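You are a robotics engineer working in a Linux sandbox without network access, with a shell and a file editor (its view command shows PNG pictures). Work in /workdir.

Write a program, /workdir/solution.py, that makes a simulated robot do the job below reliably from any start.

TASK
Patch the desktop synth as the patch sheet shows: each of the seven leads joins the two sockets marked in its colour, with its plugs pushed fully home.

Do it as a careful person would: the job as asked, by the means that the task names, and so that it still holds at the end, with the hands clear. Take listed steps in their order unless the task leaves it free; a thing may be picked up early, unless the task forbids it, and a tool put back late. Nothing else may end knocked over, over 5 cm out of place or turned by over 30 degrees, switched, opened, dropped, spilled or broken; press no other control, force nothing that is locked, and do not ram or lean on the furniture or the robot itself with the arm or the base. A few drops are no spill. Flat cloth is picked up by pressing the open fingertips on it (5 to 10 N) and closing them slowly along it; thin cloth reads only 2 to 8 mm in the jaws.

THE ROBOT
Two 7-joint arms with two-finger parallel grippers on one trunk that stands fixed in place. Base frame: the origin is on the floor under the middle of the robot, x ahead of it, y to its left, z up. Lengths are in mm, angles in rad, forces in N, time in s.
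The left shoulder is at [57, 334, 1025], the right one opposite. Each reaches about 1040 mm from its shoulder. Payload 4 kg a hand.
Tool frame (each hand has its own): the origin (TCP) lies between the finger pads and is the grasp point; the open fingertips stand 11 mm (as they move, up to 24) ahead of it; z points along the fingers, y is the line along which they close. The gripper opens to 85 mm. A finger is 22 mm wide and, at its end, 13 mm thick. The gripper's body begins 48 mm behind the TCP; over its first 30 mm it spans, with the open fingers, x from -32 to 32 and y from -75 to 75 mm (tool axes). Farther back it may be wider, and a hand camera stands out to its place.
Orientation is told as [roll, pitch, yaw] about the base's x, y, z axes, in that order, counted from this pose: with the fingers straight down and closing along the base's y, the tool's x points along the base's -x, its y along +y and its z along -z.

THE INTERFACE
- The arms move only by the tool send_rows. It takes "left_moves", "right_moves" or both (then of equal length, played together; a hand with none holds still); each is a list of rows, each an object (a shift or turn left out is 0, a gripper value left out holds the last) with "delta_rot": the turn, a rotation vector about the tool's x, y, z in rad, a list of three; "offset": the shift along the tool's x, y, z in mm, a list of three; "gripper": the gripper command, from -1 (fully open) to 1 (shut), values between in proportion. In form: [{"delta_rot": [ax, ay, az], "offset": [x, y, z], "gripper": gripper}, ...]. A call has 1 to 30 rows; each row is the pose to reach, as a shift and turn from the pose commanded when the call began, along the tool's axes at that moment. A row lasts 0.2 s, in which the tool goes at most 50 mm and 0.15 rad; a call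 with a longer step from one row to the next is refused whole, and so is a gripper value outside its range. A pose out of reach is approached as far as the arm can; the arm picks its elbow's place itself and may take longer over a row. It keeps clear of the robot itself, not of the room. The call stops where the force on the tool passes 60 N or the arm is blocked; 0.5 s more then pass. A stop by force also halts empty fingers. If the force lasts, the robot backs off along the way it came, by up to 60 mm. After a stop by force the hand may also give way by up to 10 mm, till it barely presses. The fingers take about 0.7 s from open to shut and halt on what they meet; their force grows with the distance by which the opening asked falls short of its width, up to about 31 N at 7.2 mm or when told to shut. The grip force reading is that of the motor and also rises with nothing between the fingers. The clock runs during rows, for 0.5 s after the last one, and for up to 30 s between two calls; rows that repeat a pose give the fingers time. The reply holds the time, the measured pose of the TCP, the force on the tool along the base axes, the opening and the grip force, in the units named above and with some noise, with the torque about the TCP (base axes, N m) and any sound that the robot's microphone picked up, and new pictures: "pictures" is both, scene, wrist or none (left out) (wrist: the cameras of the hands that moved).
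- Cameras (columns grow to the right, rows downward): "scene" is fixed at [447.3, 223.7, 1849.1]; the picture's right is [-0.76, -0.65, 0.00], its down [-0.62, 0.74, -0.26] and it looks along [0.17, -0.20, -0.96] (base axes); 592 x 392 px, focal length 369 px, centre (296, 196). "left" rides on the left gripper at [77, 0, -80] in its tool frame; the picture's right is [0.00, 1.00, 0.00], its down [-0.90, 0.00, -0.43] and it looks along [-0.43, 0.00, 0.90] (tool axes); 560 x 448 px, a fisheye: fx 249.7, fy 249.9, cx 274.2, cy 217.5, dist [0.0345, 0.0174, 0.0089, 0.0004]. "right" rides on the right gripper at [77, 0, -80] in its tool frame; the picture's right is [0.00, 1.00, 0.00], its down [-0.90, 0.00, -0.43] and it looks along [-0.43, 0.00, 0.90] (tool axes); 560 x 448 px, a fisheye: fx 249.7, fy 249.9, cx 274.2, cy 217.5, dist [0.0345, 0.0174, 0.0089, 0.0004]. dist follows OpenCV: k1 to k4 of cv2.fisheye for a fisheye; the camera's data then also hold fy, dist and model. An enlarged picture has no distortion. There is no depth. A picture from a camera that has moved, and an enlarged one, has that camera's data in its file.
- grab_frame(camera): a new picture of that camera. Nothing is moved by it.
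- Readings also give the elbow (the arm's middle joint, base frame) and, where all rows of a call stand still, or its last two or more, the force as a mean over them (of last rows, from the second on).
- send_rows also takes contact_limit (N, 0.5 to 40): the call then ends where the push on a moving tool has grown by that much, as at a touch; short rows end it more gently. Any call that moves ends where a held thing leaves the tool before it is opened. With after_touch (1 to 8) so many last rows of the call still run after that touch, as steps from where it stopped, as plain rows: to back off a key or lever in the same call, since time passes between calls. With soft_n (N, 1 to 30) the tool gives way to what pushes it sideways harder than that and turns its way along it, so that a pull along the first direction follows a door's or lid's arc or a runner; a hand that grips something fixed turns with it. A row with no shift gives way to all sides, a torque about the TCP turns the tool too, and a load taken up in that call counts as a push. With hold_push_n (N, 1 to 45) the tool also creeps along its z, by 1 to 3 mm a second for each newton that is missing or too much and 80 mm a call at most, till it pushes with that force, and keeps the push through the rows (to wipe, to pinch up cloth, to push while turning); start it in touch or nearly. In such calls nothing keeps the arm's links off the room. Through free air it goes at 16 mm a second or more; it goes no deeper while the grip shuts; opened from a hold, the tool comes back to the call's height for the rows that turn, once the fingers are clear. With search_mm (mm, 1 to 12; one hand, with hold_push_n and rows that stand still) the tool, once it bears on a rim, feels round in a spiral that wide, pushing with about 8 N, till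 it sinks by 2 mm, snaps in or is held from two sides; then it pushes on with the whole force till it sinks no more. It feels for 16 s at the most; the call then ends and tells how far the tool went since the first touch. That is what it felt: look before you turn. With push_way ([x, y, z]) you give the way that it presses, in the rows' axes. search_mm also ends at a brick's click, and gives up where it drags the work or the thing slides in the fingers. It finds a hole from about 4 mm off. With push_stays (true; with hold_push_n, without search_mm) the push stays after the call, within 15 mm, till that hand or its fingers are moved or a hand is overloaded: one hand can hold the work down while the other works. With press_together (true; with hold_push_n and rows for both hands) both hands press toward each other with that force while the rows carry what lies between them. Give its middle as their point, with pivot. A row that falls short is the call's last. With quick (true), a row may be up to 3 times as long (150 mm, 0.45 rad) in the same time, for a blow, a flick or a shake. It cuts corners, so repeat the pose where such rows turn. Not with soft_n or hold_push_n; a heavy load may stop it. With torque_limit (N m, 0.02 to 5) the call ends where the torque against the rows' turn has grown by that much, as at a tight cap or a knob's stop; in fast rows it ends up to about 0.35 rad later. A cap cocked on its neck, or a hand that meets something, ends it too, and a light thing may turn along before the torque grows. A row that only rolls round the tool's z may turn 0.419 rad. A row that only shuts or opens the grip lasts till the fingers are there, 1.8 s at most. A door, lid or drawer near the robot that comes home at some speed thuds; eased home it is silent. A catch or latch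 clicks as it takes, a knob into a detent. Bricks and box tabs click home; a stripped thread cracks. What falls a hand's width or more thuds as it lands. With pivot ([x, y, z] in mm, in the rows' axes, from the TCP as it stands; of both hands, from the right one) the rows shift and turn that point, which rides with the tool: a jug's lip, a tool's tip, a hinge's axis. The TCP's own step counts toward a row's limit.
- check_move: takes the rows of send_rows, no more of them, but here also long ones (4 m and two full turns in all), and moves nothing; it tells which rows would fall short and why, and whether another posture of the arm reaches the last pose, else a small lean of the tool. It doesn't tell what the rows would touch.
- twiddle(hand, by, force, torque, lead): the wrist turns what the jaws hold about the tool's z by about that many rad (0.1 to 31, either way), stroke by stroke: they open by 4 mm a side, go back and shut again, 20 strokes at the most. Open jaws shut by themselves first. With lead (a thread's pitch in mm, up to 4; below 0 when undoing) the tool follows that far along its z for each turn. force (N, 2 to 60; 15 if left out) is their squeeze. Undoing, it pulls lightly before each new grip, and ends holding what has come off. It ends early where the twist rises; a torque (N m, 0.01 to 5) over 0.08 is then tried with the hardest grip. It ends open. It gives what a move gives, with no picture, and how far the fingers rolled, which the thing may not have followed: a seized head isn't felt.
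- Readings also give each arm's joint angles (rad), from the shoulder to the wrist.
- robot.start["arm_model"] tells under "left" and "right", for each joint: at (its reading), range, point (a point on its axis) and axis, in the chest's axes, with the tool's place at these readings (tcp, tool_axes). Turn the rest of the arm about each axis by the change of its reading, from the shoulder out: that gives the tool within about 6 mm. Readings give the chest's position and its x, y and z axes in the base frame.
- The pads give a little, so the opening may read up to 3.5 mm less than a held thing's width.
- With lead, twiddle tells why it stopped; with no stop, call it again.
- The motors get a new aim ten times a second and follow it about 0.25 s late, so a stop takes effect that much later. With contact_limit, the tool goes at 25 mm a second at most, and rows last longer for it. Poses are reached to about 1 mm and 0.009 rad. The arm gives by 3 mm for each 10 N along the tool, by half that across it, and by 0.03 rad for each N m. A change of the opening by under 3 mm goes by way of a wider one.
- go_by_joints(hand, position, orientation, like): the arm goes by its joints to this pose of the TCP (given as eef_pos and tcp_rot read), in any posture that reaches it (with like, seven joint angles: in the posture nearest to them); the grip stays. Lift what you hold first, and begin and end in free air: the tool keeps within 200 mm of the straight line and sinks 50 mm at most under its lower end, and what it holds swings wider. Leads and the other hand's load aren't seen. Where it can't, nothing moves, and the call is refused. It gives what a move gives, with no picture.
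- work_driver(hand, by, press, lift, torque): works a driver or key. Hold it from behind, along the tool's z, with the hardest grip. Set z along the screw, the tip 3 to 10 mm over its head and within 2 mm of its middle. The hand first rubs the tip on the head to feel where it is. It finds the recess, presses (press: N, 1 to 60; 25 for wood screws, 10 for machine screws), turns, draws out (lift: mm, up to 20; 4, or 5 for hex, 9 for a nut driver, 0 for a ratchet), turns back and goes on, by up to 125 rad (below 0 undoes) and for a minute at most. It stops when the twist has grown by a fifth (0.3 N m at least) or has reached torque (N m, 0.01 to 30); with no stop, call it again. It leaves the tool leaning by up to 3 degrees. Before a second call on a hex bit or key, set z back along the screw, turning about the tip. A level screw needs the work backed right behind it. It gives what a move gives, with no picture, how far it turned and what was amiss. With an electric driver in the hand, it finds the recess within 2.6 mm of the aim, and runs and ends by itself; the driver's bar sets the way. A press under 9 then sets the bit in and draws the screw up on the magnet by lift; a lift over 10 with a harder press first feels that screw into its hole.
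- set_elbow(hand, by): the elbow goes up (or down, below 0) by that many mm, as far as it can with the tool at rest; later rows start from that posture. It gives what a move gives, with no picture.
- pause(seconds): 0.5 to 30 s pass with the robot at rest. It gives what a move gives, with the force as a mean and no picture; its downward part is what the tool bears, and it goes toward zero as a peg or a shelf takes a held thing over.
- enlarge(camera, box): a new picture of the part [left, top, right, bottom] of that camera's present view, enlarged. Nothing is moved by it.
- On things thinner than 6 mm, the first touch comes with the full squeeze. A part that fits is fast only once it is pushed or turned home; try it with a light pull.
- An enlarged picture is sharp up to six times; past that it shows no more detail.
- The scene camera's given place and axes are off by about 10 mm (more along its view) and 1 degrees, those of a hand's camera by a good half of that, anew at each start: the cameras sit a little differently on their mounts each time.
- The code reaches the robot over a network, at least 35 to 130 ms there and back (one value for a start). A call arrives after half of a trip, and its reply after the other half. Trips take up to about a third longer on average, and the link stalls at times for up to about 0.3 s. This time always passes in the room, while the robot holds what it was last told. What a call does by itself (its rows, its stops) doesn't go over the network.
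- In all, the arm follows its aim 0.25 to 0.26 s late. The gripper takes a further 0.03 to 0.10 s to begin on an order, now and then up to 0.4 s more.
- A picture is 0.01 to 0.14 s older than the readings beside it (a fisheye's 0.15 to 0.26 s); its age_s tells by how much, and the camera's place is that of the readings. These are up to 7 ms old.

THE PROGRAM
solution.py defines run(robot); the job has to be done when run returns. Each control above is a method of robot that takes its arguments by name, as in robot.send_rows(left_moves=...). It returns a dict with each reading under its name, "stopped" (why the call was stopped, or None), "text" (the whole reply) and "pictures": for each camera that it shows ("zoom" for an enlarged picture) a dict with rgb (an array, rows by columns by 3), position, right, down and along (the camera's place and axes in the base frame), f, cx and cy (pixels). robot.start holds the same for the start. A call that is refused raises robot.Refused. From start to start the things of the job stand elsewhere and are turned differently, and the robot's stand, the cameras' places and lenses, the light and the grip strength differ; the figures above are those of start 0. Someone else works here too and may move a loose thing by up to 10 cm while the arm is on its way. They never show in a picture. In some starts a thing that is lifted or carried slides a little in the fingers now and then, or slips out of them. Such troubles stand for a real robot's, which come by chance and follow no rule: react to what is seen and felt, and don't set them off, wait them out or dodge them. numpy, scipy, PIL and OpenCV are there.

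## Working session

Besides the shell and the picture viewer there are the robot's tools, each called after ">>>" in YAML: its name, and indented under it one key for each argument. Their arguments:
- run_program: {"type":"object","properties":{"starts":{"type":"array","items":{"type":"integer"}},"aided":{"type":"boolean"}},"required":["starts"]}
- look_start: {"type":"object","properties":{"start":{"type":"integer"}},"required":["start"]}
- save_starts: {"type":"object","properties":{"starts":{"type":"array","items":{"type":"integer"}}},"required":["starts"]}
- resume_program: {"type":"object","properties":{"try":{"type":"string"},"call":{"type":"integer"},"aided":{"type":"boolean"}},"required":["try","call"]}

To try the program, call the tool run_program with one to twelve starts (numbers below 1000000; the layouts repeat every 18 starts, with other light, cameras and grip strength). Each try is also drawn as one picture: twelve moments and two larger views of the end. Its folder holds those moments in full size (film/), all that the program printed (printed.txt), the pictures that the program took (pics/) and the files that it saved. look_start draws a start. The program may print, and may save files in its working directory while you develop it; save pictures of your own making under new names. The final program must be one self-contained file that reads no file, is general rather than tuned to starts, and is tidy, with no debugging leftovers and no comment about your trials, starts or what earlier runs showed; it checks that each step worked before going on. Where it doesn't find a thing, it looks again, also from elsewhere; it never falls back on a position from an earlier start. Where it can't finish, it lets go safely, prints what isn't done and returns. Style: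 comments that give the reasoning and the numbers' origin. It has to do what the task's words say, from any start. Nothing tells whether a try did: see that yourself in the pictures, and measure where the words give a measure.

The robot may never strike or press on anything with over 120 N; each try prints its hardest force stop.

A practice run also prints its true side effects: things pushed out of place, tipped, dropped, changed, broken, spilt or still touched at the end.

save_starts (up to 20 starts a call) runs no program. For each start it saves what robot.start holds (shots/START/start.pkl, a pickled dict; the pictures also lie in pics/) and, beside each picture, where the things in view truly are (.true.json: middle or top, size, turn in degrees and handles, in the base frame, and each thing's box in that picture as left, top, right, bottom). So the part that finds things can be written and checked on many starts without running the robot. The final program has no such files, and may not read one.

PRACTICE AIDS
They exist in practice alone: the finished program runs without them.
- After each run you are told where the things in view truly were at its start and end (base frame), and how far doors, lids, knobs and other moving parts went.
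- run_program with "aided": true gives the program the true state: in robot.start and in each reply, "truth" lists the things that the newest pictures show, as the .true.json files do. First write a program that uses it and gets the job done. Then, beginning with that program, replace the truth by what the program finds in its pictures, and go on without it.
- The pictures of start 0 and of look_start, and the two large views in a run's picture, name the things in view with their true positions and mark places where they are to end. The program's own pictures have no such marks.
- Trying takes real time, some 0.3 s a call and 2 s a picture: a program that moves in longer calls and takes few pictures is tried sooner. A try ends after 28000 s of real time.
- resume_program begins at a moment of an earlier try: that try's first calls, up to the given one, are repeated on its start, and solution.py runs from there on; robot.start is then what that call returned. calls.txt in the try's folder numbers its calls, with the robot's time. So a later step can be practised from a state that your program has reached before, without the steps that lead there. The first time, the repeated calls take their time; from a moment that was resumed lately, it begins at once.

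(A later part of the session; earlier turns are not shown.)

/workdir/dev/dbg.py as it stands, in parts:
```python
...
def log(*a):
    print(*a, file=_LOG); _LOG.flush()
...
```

```bash
cd /workdir; cat dev/p1_base.py dev/p5_move.py
```

```text
import itertools

import cv2
import numpy as np
from scipy import ndimage
from scipy.optimize import least_squares
from scipy.spatial.transform import Rotation

HANDS = ("left", "right")
OTHER = {"left": "right", "right": "left"}
SIDE = {"left": 1.0, "right": -1.0}
UP = np.array([0.0, 0.0, 1.0])
TOOL_ZERO = np.diag([-1.0, 1.0, -1.0])     # tool axes at roll = pitch = yaw = 0

# Sizes of the things, in mm, measured in close-up pictures.
PITCH, ROW_GAP = 40.0, 46.0                # grid of the sockets
PANEL_HEIGHT = 55.0                        # socket rings above the desk
SYNTH_BOX = (-55.0, 112.0, 182.0, 0.0)     # front, back, half width and top, from the grid's middle
SHEET_BOX = (118.0, 400.0, 260.0, 280.0)   # the space behind the synth in which the sheet stands
DESK_GUESS = 740.0                         # desk height; only a seed, the panel is measured


class Trouble(Exception):
    """A step did not work; the message says what was seen or felt."""


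# --------------------------------------------------------------------------- geometry

def unit(v):
    v = np.asarray(v, float)
    return v / (np.linalg.norm(v, axis=-1, keepdims=True) + 1e-12)


def turn(rotvec):
    return Rotation.from_rotvec(np.asarray(rotvec, float)).as_matrix()


def rotvec(R):
    return Rotation.from_matrix(R).as_rotvec()


def level(angle):
    """Horizontal unit vector with this heading."""
    return np.array([np.cos(angle), np.sin(angle), 0.0])


def tool_axes(lean, heading, roll=0.0):
    """Fingers leaning from straight down toward `heading` (degrees), camera on the near side."""
    lean, heading, roll = np.radians([lean, heading, roll])
    return turn(heading * UP) @ turn([0, -lean, 0]) @ TOOL_ZERO @ turn(roll * UP)


def swing(a, b):
    """Smallest rotation that takes direction a to direction b."""
    axis = np.cross(a, b)
    return turn(unit(axis) * np.arctan2(np.linalg.norm(axis), np.dot(a, b)))


def corners(centre, *half):
    return np.asarray(centre, float) + np.array(list(itertools.product((-1, 1), repeat=3))) * half


def socket_grid(pose, scale=1.0):
    """The 16 sockets for a synth pose (x, y, z, yaw): 1 to 8 (back row), then A to H."""
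    local = [[(0.5 - row) * ROW_GAP, (3.5 - col) * PITCH, 0.0] for row in (0, 1) for col in range(8)]
    return scale * np.array(local) @ turn(pose[3] * UP).T + pose[:3]


# --------------------------------------------------------------------------- moving

UNFIT = 100.0                              # the cost of a posture that touches something
# Ways round a cable, as (share of the straight way, shift from there); the first is no detour.
DETOURS = ((0, [0, 0, 0]), (0, [0, 0, 25]), (0.4, [0, 25, 15]), (0.4, [0, -25, 15]))


def grip_command(opening):
    return float(np.clip(1 - 2 * opening / 85.0, -1, 1))


class Body:
    """The robot's two arms and cameras, addressed by poses in the base frame."""

    def __init__(self, robot):
        self.robot = robot
        self.state = dict(robot.start)
        chest = np.array(robot.start["chest position"])
        self.arms = {h: Arm(robot.start["arm_model"][h], chest) for h in HANDS}
        self.mounts = {h: Mount() for h in HANDS}
        self.lenses = {h: robot.start["pictures"][h] for h in HANDS}
        self.poses = {}
        self.room = Room()
        self.heard = {"snap": 0, "pop": 0}     # a plug snaps as it comes home and pops as it is drawn
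        self.note(robot.start)

    def note(self, reply):
        self.state.update(reply)
        for sound in self.heard:
            self.heard[sound] += (reply.get("heard") or "").count(sound)
        for h in HANDS:
            if h + "_eef_pos" in reply:
                R = Rotation.from_euler("xyz", reply[h + "_tcp_rot"]).as_matrix() @ TOOL_ZERO
                self.poses[h] = np.array(reply[h + "_eef_pos"], float), R
        return reply

    def joints(self, h):
        return np.array(self.state[h + "_joint angles"])

    def opening(self, h):
        return self.state[h + "_width"]

    def force(self, h):
        return np.array(self.state[h + "_wrist_force"])

    def wait(self, seconds):
        self.note(self.robot.pause(seconds=seconds))

    # ---- pictures

    def frame(self, h):
        return View(self.robot.grab_frame(camera=h)["pictures"][h], self.mounts[h])

    def look(self, h, points):
        """An enlarged picture from this hand that covers the points."""
        p, R = self.poses[h]
        axes = R @ CAMERA_AXES
        lens = dict(self.lenses[h], position=p + R @ CAMERA_AT,
                    right=axes[:, 0], down=axes[:, 1], along=axes[:, 2])
        uv, size = View(lens, self.mounts[h]).project(points), np.array(lens["rgb"].shape[1::-1])
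        low = np.clip(uv.min(0) - 3, 0, size - 40)
        high = np.clip(uv.max(0) + 3, low + 40, size)
        reply = self.robot.enlarge(camera=h, box=[int(k) for k in (*low, *high)])
        view = View(reply["pictures"]["zoom"], self.mounts[h])
        self.poses[h] = view.tool_pose()   # later and finer than the reading after the move
        return view

    # ---- postures

    def clearance(self, h, q, other=None, hand_gap=0):
        """For rows of joint angles: the least gap to the room and to the other arm."""
        balls = self.arms[h].balls(q)
        other = self.joints(OTHER[h]) if other is None else other
        gaps = self.room.distance(balls) - RADII
        gaps[:, :len(HAND_BALLS)] -= hand_gap
        gaps = gaps.min(1)
        if len(other):
            others = self.arms[OTHER[h]].balls(other)[0]
            apart = np.linalg.norm(balls[:, :, None] - others, axis=-1) - RADII[:, None] - RADII
            gaps = np.minimum(gaps, apart.min((1, 2)) - 15)
        return gaps

    def burden(self, h, q, other=None, hand_gap=0):
        """How bad rows of joint angles are: strained, near the room or the other arm, or in them."""
        gap = self.clearance(h, q, other, hand_gap)
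        links = self.arms[h].balls(q)[:, len(HAND_BALLS) + 1:]
        arm_gap = (self.room.distance(links) - ARM_RADII[1:]).min(1)
        return (self.arms[h].strain(q) + np.maximum(0, 1 - gap / 30) ** 2
                + 2 * np.maximum(0, 1 - arm_gap / 80) ** 2 + UNFIT * (gap < 0))

    def posture(self, h, p, R, near=None, other=None, stay=0.03, any_roll=False):
        """(cost, joint angles) of the best posture for a pose; the cost is UNFIT or more if none is clear.
        `other`: the other arm's joints to keep clear of; () leaves that arm out."""
        q = self.arms[h].postures(np.asarray(p, float), R)
        # With the camera toward the robot the wrist is rolled half a turn, one way or the other. Each
        # hand keeps to the way that lets it turn inward, so that it never unwinds with a lead in it.
        q = q[(q[:, 4] + q[:, 6] < 1) | any_roll]
        if not len(q):
            return 2 * UNFIT, None
        near = self.joints(h) if near is None else near
        cost = self.burden(h, q, other) + stay * np.sum((q - near) ** 2, 1)
        return cost.min(), q[cost.argmin()]

    def heading(self, h, p, inward):
        """A heading (degrees) that many degrees inward of the line from the shoulder to p."""
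        reach = np.asarray(p) - self.arms[h].shoulder
        return np.degrees(np.arctan2(reach[1], reach[0])) - SIDE[h] * inward

    def path_gap(self, h, a, b):
        """Clearance on the way between two postures, not counting what the ends lack already."""
        q = a + np.linspace(0, 1, 25)[:, None] * (b - a)
        gap = self.clearance(h, q)
        tcp = self.arms[h].forward(q)[2]
        line = tcp[0] + np.linspace(0, 1, 25)[:, None] * (tcp[-1] - tcp[0])
        stray = np.linalg.norm(tcp - line, axis=1).max() - 150
        sag = min(tcp[0, 2], tcp[-1, 2]) - 30 - tcp[:, 2].min()
        return min(gap.min() - min(gap[0] - 3, gap[-1] - 3, 15), -stray, -sag)

    def by_joints(self, h, p, R, q, splits=2):
        """A wide swing that is refused in one go is made in parts."""
        angles = Rotation.from_matrix(R @ TOOL_ZERO).as_euler("xyz")
        try:
            reply = self.robot.go_by_joints(hand=h, position=p.tolist(), orientation=angles.tolist(),
                                            like=q.tolist())
        except self.robot.Refused as refusal:
            if not splits:
                raise Trouble(f"the {h} hand cannot go to {p.round()}: {refusal}")
            halfway = (self.joints(h) + q) / 2
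            _, _, (middle,), (axes,) = self.arms[h].forward(halfway)
            self.by_joints(h, middle, axes, halfway, splits - 1)
            return self.by_joints(h, p, R, q, splits - 1)
        if self.note(reply)["stopped"]:
            raise Trouble(reply["stopped"])

    def jump(self, h, p, R, q=None):
        """Go through free air by the joints, by way of a higher pose if the direct way is not clear."""
        p, now = np.asarray(p, float), self.joints(h)
        if q is None:
            cost, q = self.posture(h, p, R)
            if cost >= UNFIT:
                raise Trouble(f"the {h} hand has no clear posture at {p.round()}")
        if self.path_gap(h, now, q) < 0:
            ways = []
            _, _, _, (halfway,) = self.arms[h].forward((now + q) / 2)
            middle = (self.poses[h][0] + p) / 2
            for shift in itertools.product((0, -80, -160), (0, -80, 80), (0, 60, 140)):
                for axes in (halfway, R, self.poses[h][1]):
                    cost, via = self.posture(h, middle + shift, axes, (now + q) / 2, stay=0.3, any_roll=True)
                    if cost < UNFIT and min(self.path_gap(h, now, via), self.path_gap(h, via, q)) >= 0:
                        ways.append((abs(via - now).max() + abs(q - via).max() + cost, len(ways),
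                                     (middle + shift, axes, via)))
            if not ways:
                raise Trouble(f"the {h} hand finds no clear way to {p.round()}")
            self.by_joints(h, *min(ways)[2])
        self.by_joints(h, p, R, q)

    def swivel_for(self, h, *poses):
        """Before straight moves to these poses, set the elbow so that it cannot drift into trouble on the way."""
        arm, now = self.arms[h], self.joints(h)
        here = arm.postures(*self.poses[h])
        here = np.vstack([now, here[abs(here - now).max(1) < 1.6]])
        paths = here[None]
        for p, R in poses:
            paths = np.concatenate([paths, arm.track(paths[-1], np.asarray(p, float), R)])
        costs = self.burden(h, paths.reshape(-1, 7), ()).reshape(paths.shape[:2])
        costs = costs[1:].max(0) + costs[-1] + self.burden(h, here) + 0.15 * np.sum((here - now) ** 2, 1)
        log('   swivel', h, round(costs[0], 1), round(costs.min(), 1)) if costs[0] > 2 else 0
        for k in np.argsort(costs)[:4]:
            if costs[k] > costs[0] - 1.0:
                break
            between = arm.forward(np.linspace(now, here[k], 9))[2]
            if np.linalg.norm(between - np.linspace(between[0], between[-1], 9), axis=1).max() < 18:
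                self.by_joints(h, *self.poses[h], here[k])
                return costs[k]
        return costs[0]

    # ---- straight moves

    def glide(self, goals, speed=120.0, opening=None, **options):
        """Move hands in straight lines to {hand: (p, R)}, easing in and out so that a hanging
        plug swings little. `speed` is the mean speed in mm/s. Returns the last reply."""
        starts, spans, seconds = {}, {}, 0.2
        for h, (p, R) in goals.items():
            starts[h] = p0, R0 = self.poses[h]
            spans[h] = np.asarray(p, float) - p0, rotvec(R @ R0.T)
            seconds = max(seconds, np.linalg.norm(spans[h][0]) / min(speed, 150),
                          np.linalg.norm(spans[h][1]) / 0.45)
        count = int(np.ceil(seconds / 0.2))
        shares = (1 - np.cos(np.pi * np.arange(1, count + 1) / count)) / 2
        for chunk in np.array_split(shares, int(np.ceil(count / 30))):
            moves = {}
            for h, (shift, spin) in spans.items():
                (p0, R0), (p, R) = starts[h], self.poses[h]
                moves[h + "_moves"] = [{"offset": ((p0 + k * shift - p) @ R).tolist(),
                                        "delta_rot": rotvec(R.T @ turn(k * spin) @ R0).tolist()}
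                                       for k in chunk]
                if opening is not None:
                    for row in moves[h + "_moves"]:
                        row["gripper"] = grip_command(opening)
            reply = self.note(self.robot.send_rows(**moves, **options))
            if reply["stopped"]:
                break
        return reply

    def travel(self, goals, **options):
        """A longer straight move through free air, which has to arrive."""
        for h in goals:
            self.swivel_for(h, goals[h])
        stopped = self.glide(goals, **options)["stopped"]
        if stopped:
            raise Trouble(stopped)
        for h, (p, R) in goals.items():
            if np.linalg.norm(self.poses[h][0] - p) > 20:
                raise Trouble(f"the {h} hand fell short of {np.round(p)}")

    def shift(self, h, p, R=None, **options):
        return self.glide({h: (p, self.poses[h][1] if R is None else R)}, **options)

    def place(self, h, p, R=None, **options):
        """A short move with a correction: the first one may end 2 mm off."""
        for _ in range(2):
            stopped = self.shift(h, p, R, speed=60, **options)["stopped"]
            if stopped:
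                raise Trouble(stopped)
            if np.linalg.norm((self.poses[h][0] - p)[:2]) < 1.0:
                break

    def thread(self, goals):
        """A slow move among cables. A pull of 15 N would draw a plug or drag the synth, so at a third of
        that the hands go back the way they came and try a detour; last, more slowly and more firmly."""
        starts = {h: self.poses[h] for h in goals}
        for h in goals:
            self.swivel_for(h, goals[h])
        for (limit, speed), (share, bulge) in itertools.product(((5, 120), (9, 15)), DETOURS):
            vias = {h: (p0 + share * (goals[h][0] - p0) + bulge, R0) for h, (p0, R0) in starts.items()}
            for leg in ([vias] if any(bulge) else []) + [goals]:
                stopped = self.glide(leg, speed, contact_limit=limit)["stopped"]
                if stopped:
                    break
            else:
                return
            log('SNAG', stopped[:60])
            if "left the tool" in stopped:
                break
            self.glide(starts, speed=40)
        raise Trouble(stopped)

    def grip(self, h, opening):
        self.note(self.robot.send_rows(**{h + "_moves": [{"gripper": grip_command(opening)}]}))
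        return self.opening(h)

    def open_wide(self, h):
        if self.opening(h) < 80:
            self.grip(h, 85)
```

```bash
cd /workdir; cat dev/p4_plug.py dev/p6_survey.py
```

```text
# --------------------------------------------------------------------------- colours

# Each colour as a line from pale (with a highlight on it) to deep, in log(R/G), log(G/B).
# The desk's wood is the reference that takes a camera's colour cast out.
WOOD = np.array([0.22, 0.26])
TINTS = {"red": ((0.55, 0.03), (1.4, 0.0)), "yellow": ((0.12, 0.70), (0.2, 2.2)),
         "white": ((0.02, 0.02), (-0.04, -0.08)), "green": ((-0.42, 0.34), (-1.2, 0.75)),
         "blue": ((-0.16, -0.38), (-0.7, -0.9)), "orange": ((0.47, 0.56), (0.68, 1.25)),
         "purple": ((0.25, -0.45), (0.65, -1.15)), "wood": ((0.17, 0.20), (0.30, 0.35))}
COLOURS = [name for name in TINTS if name != "wood"]


def chroma(rgb):
    logs = np.log(np.asarray(rgb, np.float32) + 6)
    return logs[..., :2] - logs[..., 1:]


def colour_cast(view, desk_points):
    tint = chroma(view.sample(view.rgb, desk_points))[view.sees(desk_points)]
    return np.median(tint[tint.min(1) > 0.08], axis=0) - WOOD


def tint_gaps(tint):
    """Distance from each entry of TINTS, stacked along a new first axis."""
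    gaps = []
    for pale, deep in np.float32(list(TINTS.values())):
        line = deep - pale
        share = np.clip((tint - pale) @ line / (line @ line), 0, 1)
        gaps.append(np.linalg.norm(tint - pale - share[..., None] * line, axis=-1))
    return np.array(gaps)


def colour_map(view, colour):
    """For each pixel, from 0 to 1: how surely it has this colour."""
    if not view.colours:
        smooth = cv2.GaussianBlur(view.rgb.astype(np.float32), (0, 0), 1.0)
        gaps = tint_gaps(chroma(smooth) - view.mount.cast.astype(np.float32))
        weights = np.exp((gaps.min(0) - gaps) / 0.04)
        view.colours = dict(zip(TINTS, weights / weights.sum(0)))
        # White is a grey that is brighter than the wood around it.
        grey = np.log(smooth.mean(-1) + 12)
        wood = view.colours["wood"] + 1e-4
        around = cv2.blur(grey * wood, (151, 151)) / cv2.blur(wood, (151, 151))
        view.colours["grey"] = view.colours["white"]
        view.colours["white"] = view.colours["grey"] * np.clip((grey - around + 0.2) / 0.3, 0, 1)
    return view.colours[colour]


# --------------------------------------------------------------------------- plugs

# A plug along its axis, from the shoulder that meets the socket: the pin's tip, and where the
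# metal collar, the barrel and the conical strain relief end.
TIP, COLLAR, BARREL, RELIEF = 30.0, -4.0, -36.0, -46.0
MIDDLE = (COLLAR + BARREL) / 2
PIN_RADIUS, BARREL_RADIUS = 3.1, 7.0


class Plug:
    def __init__(self, at, way, score=0.0):
        self.at, self.way, self.score = np.array(at, float), unit(way), score

    def point(self, s):
        return self.at + np.multiply.outer(s, self.way)

    def box(self, margin):
        return np.concatenate([corners(self.point(s), margin, margin, margin) for s in (TIP, RELIEF)])

    def moved(self, R, shift=0.0):
        return Plug(R @ self.at + shift, R @ self.way, self.score)

    def pointed(self, way):
        """The plug turned to this direction about the middle of its barrel."""
        return Plug(self.point(MIDDLE) - MIDDLE * unit(way), way, self.score)


def across(eye, at, way):
    """Unit vectors square to a plug: sideways in the picture, and toward the camera."""
    side = unit(np.cross(way, eye - at))
    return side, np.cross(side, way)


def plug_pattern(colour):
    """Sample points (along, sideways, toward the camera) with weights: the barrel and the start
    of the cable have the colour; what lies beside them and ahead of the barrel has not."""
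    rows = []
    for along, sideways, radius, weight in (
            (np.arange(-34, -5, 4.0), (-5.2, -2, 2, 5.2), BARREL_RADIUS, 0.8),
            ((-40, -44, -49, -54), (-1, 1), 2.5, 0.2),
            (np.arange(-34, -5, 4.0), (-9.5, 9.5), 0, -0.7),
            ((-43, -47, -51), (-6.5, 6.5), 0, -0.35),
            ((4, 8, 12, 18), (-6, 6), 0, -0.35),
            ((36, 39, 42) if colour == "white" else (-2, 8, 12), (-1.5, 1.5), 7 if colour != "white" else 0, -0.3)):
        cells = list(itertools.product(along, sideways))
        rows += [(s, t, np.sqrt(max(radius ** 2 - t * t, 0)) if s < 0 else 0, weight / len(cells))
                 for s, t in cells]
    return np.array(rows)[:, :3], np.array(rows)[:, 3]


def pattern_scores(view, colour, middles, ways):
    """How well plugs with these barrel middles and directions match, up to 1."""
    local, weights = plug_pattern(colour)
    local = local - [MIDDLE, 0, 0]
    axes = np.stack([ways, *across(view.at, middles, ways)], 1)
    return view.sample(colour_map(view, colour), middles[:, None] + local @ axes) @ weights


def find_plugs(view, colour, origin, normal, ways, allowed=None, depths=(0.0,)):
    """Plugs of one colour, best first. Their barrels are looked for in the plane through `origin`
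    (or `depths` off it), pointing one of the `ways`; `allowed` tells which places may hold one."""
    share = colour_map(view, colour)
    scale = view.f[0] / np.linalg.norm(origin - view.at)           # pixels to the mm
    thick = ndimage.distance_transform_edt(cv2.GaussianBlur(share, (0, 0), 0.8 * scale) > 0.45)
    rows, cols = np.nonzero(thick[::2, ::2] > 2.0 * scale)
    thick, rays = thick[2 * rows, 2 * cols], view.rays(2 * np.column_stack([cols, rows]))
    reach = (origin - view.at) @ normal / (rays @ normal)
    places, thick = view.at + rays * reach[:, None], thick * reach / view.f[0]
    keep = (reach > 0) & (thick > 3.4) & (thick < 13)             # wider than a cable, no broad thing
    if allowed is not None:
        keep &= allowed(places)
    places, thick, plugs = places[keep], thick[keep], []
    first, second = np.linalg.svd([normal])[2][1:]
    for _ in range(60):
        if not len(places):
            break
        seed = places[abs(thick - BARREL_RADIUS).argmin()]
        far = np.linalg.norm(places - seed, axis=1) > 11
        places, thick = places[far], thick[far]
        middle, options = seed, np.array(ways)
        for step, shifts in ((4.0, depths), (1.6, (0.0,)), (0.7, (0.0,))):
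            middles = np.array([middle + step * (a * first + b * second) + c * unit(middle - view.at)
                                for a in range(-2, 3) for b in range(-2, 3) for c in shifts])
            scores = pattern_scores(view, colour, np.repeat(middles, len(options), 0),
                                    np.tile(options, (len(middles), 1)))
            off_plane = np.repeat(abs((middles - origin) @ normal), len(options))
            i, j = divmod((scores - 0.001 * off_plane).argmax(), len(options))     # ties go to the plane
            middle, way = middles[i], options[j]
            options = np.array([turn(k * step * 0.015 * normal) @ way for k in range(-2, 3)])
            if scores.max() < 0.2:
                break
        plugs.append(Plug(middle - way * MIDDLE, way, scores.max()))
    best = []
    for plug in sorted(plugs, key=lambda plug: -plug.score):
        barrel = view.project(plug.point([-32, -20, -8]))[:, None]
        if plug.score > 0.35 and all(np.linalg.norm(barrel - view.project(
                other.point(np.arange(RELIEF, 0, 4))), axis=-1).min() > 8 * scale for other in best):
            best.append(plug)
    return best


def white_way_round(view, plug):
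    """A bright pin looks like a white cable, but it ends while the cable goes on."""
    middle = plug.point(BARREL / 2)
    spokes = turn(np.radians(np.arange(-45, 46, 1.5))[:, None] * UP) @ plug.way
    reach = np.array([[38], [43], [48]])[..., None] * spokes - BARREL / 2 * plug.way
    ahead, behind = (view.sample(colour_map(view, "white"), middle + sign * reach - 3 * UP).max(1).mean()
                     for sign in (1, -1))
    return Plug(plug.point(BARREL), -plug.way, plug.score) if ahead > behind + 0.25 else plug


def plug_edges(eye, at, way):
    """A plug's edges as seen from `eye`: rows of points, and the direction across each edge."""
    side, toward = across(eye, at, way)
    sight, gap = unit(eye - at), (eye - at) @ toward
    steps, points, normals = np.linspace(0, 1, 7)[:, None], [], []
    for a, b, radius in ((-34, -27, BARREL_RADIUS), (-25, -18, BARREL_RADIUS), (-14, -11, BARREL_RADIUS),
                         (-10, -8, BARREL_RADIUS), (-7, -5, BARREL_RADIUS), (7, 16, PIN_RADIUS),
                         (17, 26, PIN_RADIUS), (-45, -41, 3.25 + 0.55 * steps)):
        lean = np.mean(radius) / max(gap, 20)
        for sign in (-1, 1):
            rim = radius * (sign * np.sqrt(1 - lean ** 2) * side + lean * toward)
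            points.append(at + (a + (b - a) * steps) * way + rim)
            normals.append(sign * side)
    along = unit(way - sight * (sight @ way))
    # The barrel's end is told by its outline beside the relief: the far rim if seen from behind.
    rear = np.sign((eye - at) @ way - BARREL) * toward
    for s, radius, depth, angles in (
            (COLLAR, BARREL_RADIUS, toward, (steps - 0.5) * 1.4),
            (BARREL, BARREL_RADIUS, rear, np.sign(steps - 0.45) * 0.8 + (steps - 0.5) * 0.3),
            (TIP - PIN_RADIUS, PIN_RADIUS, along, (steps - 0.5) * 1.4)):
        points.append(at + s * way + radius * (np.sin(angles) * side + np.cos(angles) * depth))
        normals.append(along)
    return np.array(points), np.array(normals)


def behind_fingers(eye, pose, points):
    """Which points the closed fingers of a hand at `pose` hide or shade, seen from `eye`."""
    p, R = pose
    eye, rays = (eye - p) @ R, (points - eye) @ R + 1e-9
    hidden = False
    for finger in ([[-12, 6.3, -60], [12, 21, 24]], [[-12, -21, -60], [12, -6.3, 24]]):
        shares = np.sort([(corner - eye) / rays for corner in finger], axis=0)
        hidden = hidden | (shares[0].max(-1) < np.minimum(shares[1].min(-1), 1))
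    return hidden


def soften(misses):
    return np.sign(misses) * np.sqrt(np.log1p(misses ** 2))


def fit_plug(view, guess, prior, hidden=None):
    """Refine a plug's pose on its edges. `prior(at, way)` gives further misses, each divided by its
    spread; `hidden(points)` tells what cannot be seen. The score is the share of the edges that fit."""
    first, second = np.linalg.svd([guess.way])[2][1:]
    image = view.rgb.astype(np.float32)

    def pose(x):
        return guess.at + x[:3], unit(guess.way + (x[3] * first + x[4] * second) / 30)

    def edge_misses(x):
        uv = view.project(plug_edges(view.at, *pose(x))[0]).mean(1)
        return np.sum(uv * direction, 1) - wanted

    x = np.zeros(5)
    for reach in (2.2, 1.2, 0.7, 0.5):
        offsets = np.arange(-2 * reach - 0.6, 2 * reach + 0.61, 0.1)
        points, normals = plug_edges(view.at, *pose(x))
        strips = points[:, :, None] + offsets[:, None] * normals[:, None, None]
        profile = view.sample(image, strips.reshape(-1, len(offsets), 3)).reshape(strips.shape).mean(1)
        slope = np.linalg.norm(ndimage.gaussian_filter1d(profile, 2.0, axis=1, order=1, mode="nearest"), axis=-1)
        peak = np.clip((slope * np.exp(-0.5 * (offsets / reach) ** 2)).argmax(1), 3, len(offsets) - 4)
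        near = peak[:, None] + np.arange(-3, 4)
        power = np.take_along_axis(slope, near, 1)
        share = power - power.min(1, keepdims=True) + 1e-6
        middle = view.project(points).mean(1)
        step = view.project(points + normals[:, None]).mean(1) - middle
        direction = step / np.sum(step ** 2, 1, keepdims=True)             # pixels to mm across the edge
        wanted = np.sum(middle * direction, 1) + np.sum(offsets[near] * share, 1) / share.sum(1)
        shown = view.sees(points).all(1) & (True if hidden is None else hidden(points).mean(1) < 0.2)
        weight = np.clip(power.max(1) / 4, 0, 1) * shown
        wide = max(1.5, 5 * reach - 2)     # an edge that is far off is another thing's and counts little
        x = least_squares(lambda x: np.r_[prior(*pose(x)), wide * soften(weight * edge_misses(x) / 0.1 / wide)], x).x
    plug = Plug(*pose(x), np.sum(np.sqrt(weight) * (abs(edge_misses(x)) < 0.24)) / max(shown.sum(), 7))
    plug.misses, plug.weights = edge_misses(x), weight  # log
    return plug


# --------------------------------------------------------------------------- the survey

LEVEL_WAYS = [level(angle) for angle in np.radians(np.arange(0, 360, 10))]
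ROUGH_SCALES = np.arange(0.92, 1.09, 0.02)     # an uncalibrated camera misjudges the height


class Survey(Body):
    """Finds the synth, the wall, the sheet and the leads, and calibrates the hand cameras on the sockets."""

    def __init__(self, robot):
        super().__init__(robot)
        self.sightings = []                # pictures of the bare sockets, for the calibration
        self.misfit = 0.0                  # mm by which they disagree after it
        self.patch = {}                    # colour: its two sockets
        self.lying = {}                    # colour: its plugs as last seen on the desk
        self.seated = {}                   # socket: colour of the plug that is home in it

    def among_cables(self, h):
        """The loop of a plugged lead reaches some 110 mm from the tails of its plugs."""
        return any(np.linalg.norm(self.sockets()[k] - RELIEF * UP - self.poses[h][0]) < 120 for k in self.seated)

    def leave(self, h):
        """Draw the fingers back nearly along their own line: whatever cable lies on them slides off."""
        p, R = self.poses[h]
        self.shift(h, p - 35 * R[:, 2] + 8 * UP, contact_limit=7)
        self.thread({h: (p - 135 * R[:, 2] + 20 * UP, R)})

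    def rest(self, h):
        """Out of the other hand's way, high over the desk's edge."""
        if self.among_cables(h):
            self.leave(h)
        y = 0.0 if self.room.synth is None else self.room.synth[1]
        p = np.array([480, max(y / 2 + SIDE[h] * 270, self.room.walls[0] + 190), 1060])
        if np.linalg.norm(self.poses[h][0] - p) > 60:
            self.jump(h, p, tool_axes(20, self.heading(h, p, 30)))

    def sockets(self):
        return socket_grid(self.room.synth)

    def view_from(self, h, target, distance, leans, inward, above=0.15, rolls=(0,)):
        """Bring the camera to the easiest of several places from which it sees `target`."""
        options = []
        for rank, (lean, turned, roll) in enumerate(itertools.product(leans, inward, rolls)):
            R = tool_axes(lean, self.heading(h, target, turned), roll * SIDE[h])
            p = camera_pose(target, distance, R, above)
            cost, q = self.posture(h, p, R)
            options.append((cost + 0.05 * rank, rank, p, R, q))
        for cost, _, p, R, q in sorted(options)[:3]:
            if cost < UNFIT:
                try:
                    self.jump(h, p, R, q)
                    return True
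                except Trouble:
                    continue
        return False

    def find_synth(self):
        """Look along the desk until the grid of sockets is in view."""
        z = self.room.desk + PANEL_HEIGHT
        for h, y, distance in (("right", -60, 400), ("left", 60, 400), ("right", -250, 360), ("left", 300, 360)):
            self.rest(OTHER[h])
            if self.view_from(h, [705, y, z], distance, (15, 25), (15, 25), above=0.3):
                view = self.look(h, corners([705, y, z], 70, 290, 0))
                score, pose, grid = find_sockets(view, z, (560, 900, y - 400, y + 400), ROUGH_SCALES, {})
                rings = ring_pixels(view, grid)
                if score > 0.45 and len(rings) >= 13:
                    self.room.synth, self.sightings = pose, [(view, rings)]
                    return h
        raise Trouble("the synth was not found")

    def sight_sockets(self, h):
        """Add one picture of the sockets to the calibration."""
        synth = self.room.synth
        view = self.look(h, corners(synth[:3], 45, 175, 0))
        # The uncalibrated camera is off by less than half a pitch; search only that near.
        x, y = synth[:2]
        grid = find_sockets(view, synth[2], (x - 60, x + 60, y - 190, y + 190), ROUGH_SCALES, {})[2]
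        grid -= np.round((grid.mean(0)[1] - y) / PITCH) * (grid[0] - grid[1])
        rings = ring_pixels(view, grid)
        if len(rings) < 10:
            return False
        self.sightings.append((view, rings))
        self.room.synth, self.misfit = adjust(self.sightings, synth, list(self.mounts.values()))
        return True

    def calibrate(self, h):
        """Views that differ in lean, heading and roll separate the mount's error from the synth's place."""
        self.rest(OTHER[h])
        seen = 0
        for distance, leans, inward, rolls in (
                (290, (10, 20, 28), (18, 28), (0,)),
                (270, (25, 35), (0, 20), (70, 50)),
                (250, (35, 25), (55, 45), (0,)),
                (230, (38, 30), (20, 30), (0,))):
            if self.view_from(h, self.room.synth[:3], distance, leans, inward, above=0.3, rolls=rolls):
                seen += self.sight_sockets(h)
                if seen == 1:
                    desk = level_grid(540, 900, -400, 600, self.room.desk, 5.0)
                    self.mounts[h].cast = colour_cast(self.frame(h), desk)
        if seen < 2 or self.misfit > 1.2:
            return False
        self.room.desk = self.room.synth[2] - PANEL_HEIGHT
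        return True

    def follow_synth(self, h):
        """The synth stands loose on the desk. Look from where the hand is, and tell whether it has moved."""
        x, y, z, _ = self.room.synth
        view = self.look(h, corners([x, y, z + 15], 110, 230, 15))
        score, rough, grid = find_sockets(view, z, (x - 140, x + 140, y - 260, y + 260), [1.0],
                                          self.seated, self.room.synth)
        free = [k for k in range(16) if k not in self.seated]
        seen = {free[i]: view.on_level(uv, z) for i, uv in ring_pixels(view, grid[free]).items()}

        def misses(change):                # the search is good to 2 mm and 0.01 rad, a ring to 0.5 mm
            grid = socket_grid(rough + change)
            return np.concatenate([change / [2, 2, 0.01, 0.01]] + [(at - grid[k]) / 0.5 for k, at in seen.items()])

        pose = rough + least_squares(misses, np.zeros(4), loss="soft_l1").x
        moved = np.linalg.norm(socket_grid(pose) - self.sockets(), axis=1).max()
        log('  synth check', h, round(float(score), 2), len(seen), P3(pose - self.room.synth), round(moved, 1))
        if score < 0.2 or moved < (3.5 if len(seen) > 3 else 6):
            return False
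        log('SYNTH MOVED')
        self.room.synth = pose
        return True

    def check_synth(self):
        """With empty hands: look at the whole synth, as in the calibration, past wide open fingers."""
        for h in sorted(HANDS, key=lambda h: -SIDE[h] * self.room.synth[1]):
            self.rest(OTHER[h])
            if self.among_cables(h):
                self.leave(h)
            self.open_wide(h)
            if self.view_from(h, self.room.synth[:3], 310, (15, 22, 28), (10, 20), above=0.15):
                return self.follow_synth(h)
        return False

    def find_patch(self):
        """Read the sheet; a finger may hide part of it, so other places are tried too."""
        x, y, z = self.room.synth[:3]
        for h, lean, shift, distance in (("right", 38, 0, 470), ("left", 38, 0, 470), ("right", 50, -70, 450),
                                         ("left", 50, 70, 450), ("right", 30, 70, 500), ("left", 30, -70, 500)):
            middle = np.array([x + 230, y + shift, z + 100])
            self.rest(OTHER[h])
            if self.view_from(h, middle, distance, (lean, lean + 8), (0, 15), above=0.25):
                patch = read_sheet(self.look(h, corners(middle, 30, 270, 120)))
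                if patch:
                    return patch
        raise Trouble("the patch sheet could not be read")

    def find_wall(self, view):
        """The desk ends at a wall on the right: where its wood ends."""
        ys = np.arange(self.room.synth[1] - 200, -900, -4.0)
        points = np.stack(np.broadcast_arrays(np.arange(560, 760, 10.0)[:, None], ys, self.room.desk), -1)
        plain = view.sample(colour_map(view, "grey"), points) + ~view.sees(points)
        ends = np.nonzero(ndimage.minimum_filter1d(plain.mean(0), 9, origin=-4) > 0.6)[0]
        self.room.walls[0] = min(self.room.walls[0], ys[ends[0]] + 5 if len(ends) else ys[-1])
        log('  wall', ys[ends[0]] if len(ends) else None)

    def on_desk(self, places):
        x, y, _ = places.T
        return ((x > self.room.front) & (y > self.room.walls[0] - 10)
                & (self.room.box_distance(places, SYNTH_BOX) > 0) & (self.room.box_distance(places, SHEET_BOX) > -40))

    def plugs_on_desk(self, view, colour):
        origin = view.on_level(view.centre, self.room.desk + BARREL_RADIUS)
        found = find_plugs(view, colour, origin, UP, LEVEL_WAYS, self.on_desk)
        found = [plug for plug in found if plug.score > 0.68][:2]
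        if colour == "white":
            found = [white_way_round(view, plug) for plug in found]
        return [plug for plug in found if view.sees(plug.point([TIP + 8, RELIEF - 25])).all()]

    def scan(self, h, x, y, colours):
        """Look down on a part of the desk and note the plugs that lie there."""
        middle = np.array([x, y, self.room.desk])
        self.rest(OTHER[h])
        if not self.view_from(h, middle, 400, (5, 15), (20, 30, 45), above=0.2):
            return
        if h == "right":
            self.find_wall(self.frame(h))
        view = self.look(h, corners(middle, 170, 190, 0))
        for colour in colours:
            plugs = self.plugs_on_desk(view, colour)
            log('  scan', colour, [(P3(p.at), P3(p.way[:2]), round(float(p.score), 2)) for p in plugs]) if plugs else 0
            if sum(plug.score for plug in plugs) > sum(plug.score for plug in self.lying.get(colour, [])):
                self.lying[colour] = plugs

    def survey(self):
        for _ in range(3):                 # the views disagree if the synth was moved between them
            first = self.find_synth()
            if self.calibrate(first) and self.calibrate(OTHER[first]):
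                break
            self.mounts = {h: Mount() for h in HANDS}
        else:
            raise Trouble("the cameras could not be calibrated on the sockets")
        self.patch = self.find_patch()
        y = self.room.synth[1]
        self.scan("right", 640, max(y - 130, -240), COLOURS)      # from here the wall is seen too
        self.scan("right", 670, max(y - 350, self.room.walls[0] + 190), COLOURS)
        self.scan("left", 640, y + 130, COLOURS)
        self.scan("left", 670, y + 380, COLOURS)
```

```bash
cd /workdir; cat > dev/t28.py <<'E'
import re,glob,ast,sys,numpy as np,collections
st=collections.defaultdict(list)
for f in sorted(glob.glob('runs/016_*/log.txt')):
    col=None
    for l in open(f):
        l=l.replace('np.float64','')
        if l.startswith('LEAD'): col=l.split()[1]
        if l.startswith('  hanging') and 'T[' in l:
            body=l[l.index('['):l.index(' T[')]
            fits=ast.literal_eval(body)
            T=[np.array(ast.literal_eval(m)) for m in re.findall(r'T(\[[^]]*\])',l)]
            T=min(T,key=lambda t:t[2])
            for p,w,s,fs in fits:
                c=np.array(p)+20*np.array(w)
                if s==0.55: continue
                st[col=='white',np.linalg.norm(c-T)<15].append((round(s+fs,2),s,fs,round(float(np.linalg.norm(np.array(p)-[605,0,938])))))
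for k,v in st.items():
    v=sorted(v)
    print('white' if k[0] else 'other','true' if k[1] else 'false',len(v), v[:14] if k[1] else [x for x in v if x[3]<150][-10:])
E
python dev/t28.py
```

```text
other true 299 [(1.37, 1.0, 0.37, 37), (1.45, 0.82, 0.63, 24), (1.57, 1.0, 0.57, 31), (1.62, 1.0, 0.62, 11), (1.67, 1.0, 0.67, 27), (1.68, 1.0, 0.68, 32), (1.72, 1.0, 0.72, 24), (1.73, 1.0, 0.73, 19), (1.73, 1.0, 0.73, 22), (1.74, 1.0, 0.74, 22), (1.74, 1.0, 0.74, 28), (1.74, 1.0, 0.74, 32), (1.74, 1.0, 0.74, 34), (1.75, 1.0, 0.75, 22)]
other false 128 [(1.29, 0.94, 0.35, 36), (1.66, 0.88, 0.78, 54), (1.76, 1.0, 0.76, 47), (1.78, 1.0, 0.78, 30), (1.84, 0.87, 0.97, 23), (1.85, 0.89, 0.96, 46), (1.87, 0.95, 0.92, 30), (1.94, 0.96, 0.98, 51), (1.97, 0.97, 1.0, 50), (1.98, 1.0, 0.98, 28)]
white true 59 [(0.98, 0.42, 0.56, 22), (1.06, 0.46, 0.6, 37), (1.14, 0.44, 0.7, 93), (1.14, 0.44, 0.7, 94), (1.15, 0.44, 0.71, 93), (1.25, 0.44, 0.81, 96), (1.25, 0.44, 0.81, 98), (1.25, 0.53, 0.72, 18), (1.38, 0.61, 0.77, 26), (1.43, 0.65, 0.78, 25), (1.43, 0.65, 0.78, 50), (1.44, 0.64, 0.8, 24), (1.45, 0.46, 0.99, 36), (1.47, 0.68, 0.79, 5)]
white false 273 [(1.16, 0.4, 0.76, 113), (1.17, 0.46, 0.71, 120), (1.18, 0.48, 0.7, 56), (1.18, 0.53, 0.65, 46), (1.18, 0.57, 0.61, 58), (1.18, 0.59, 0.59, 29), (1.22, 0.68, 0.54, 80), (1.28, 0.51, 0.77, 33), (1.28, 0.64, 0.64, 84), (1.32, 0.72, 0.6, 149)]
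```

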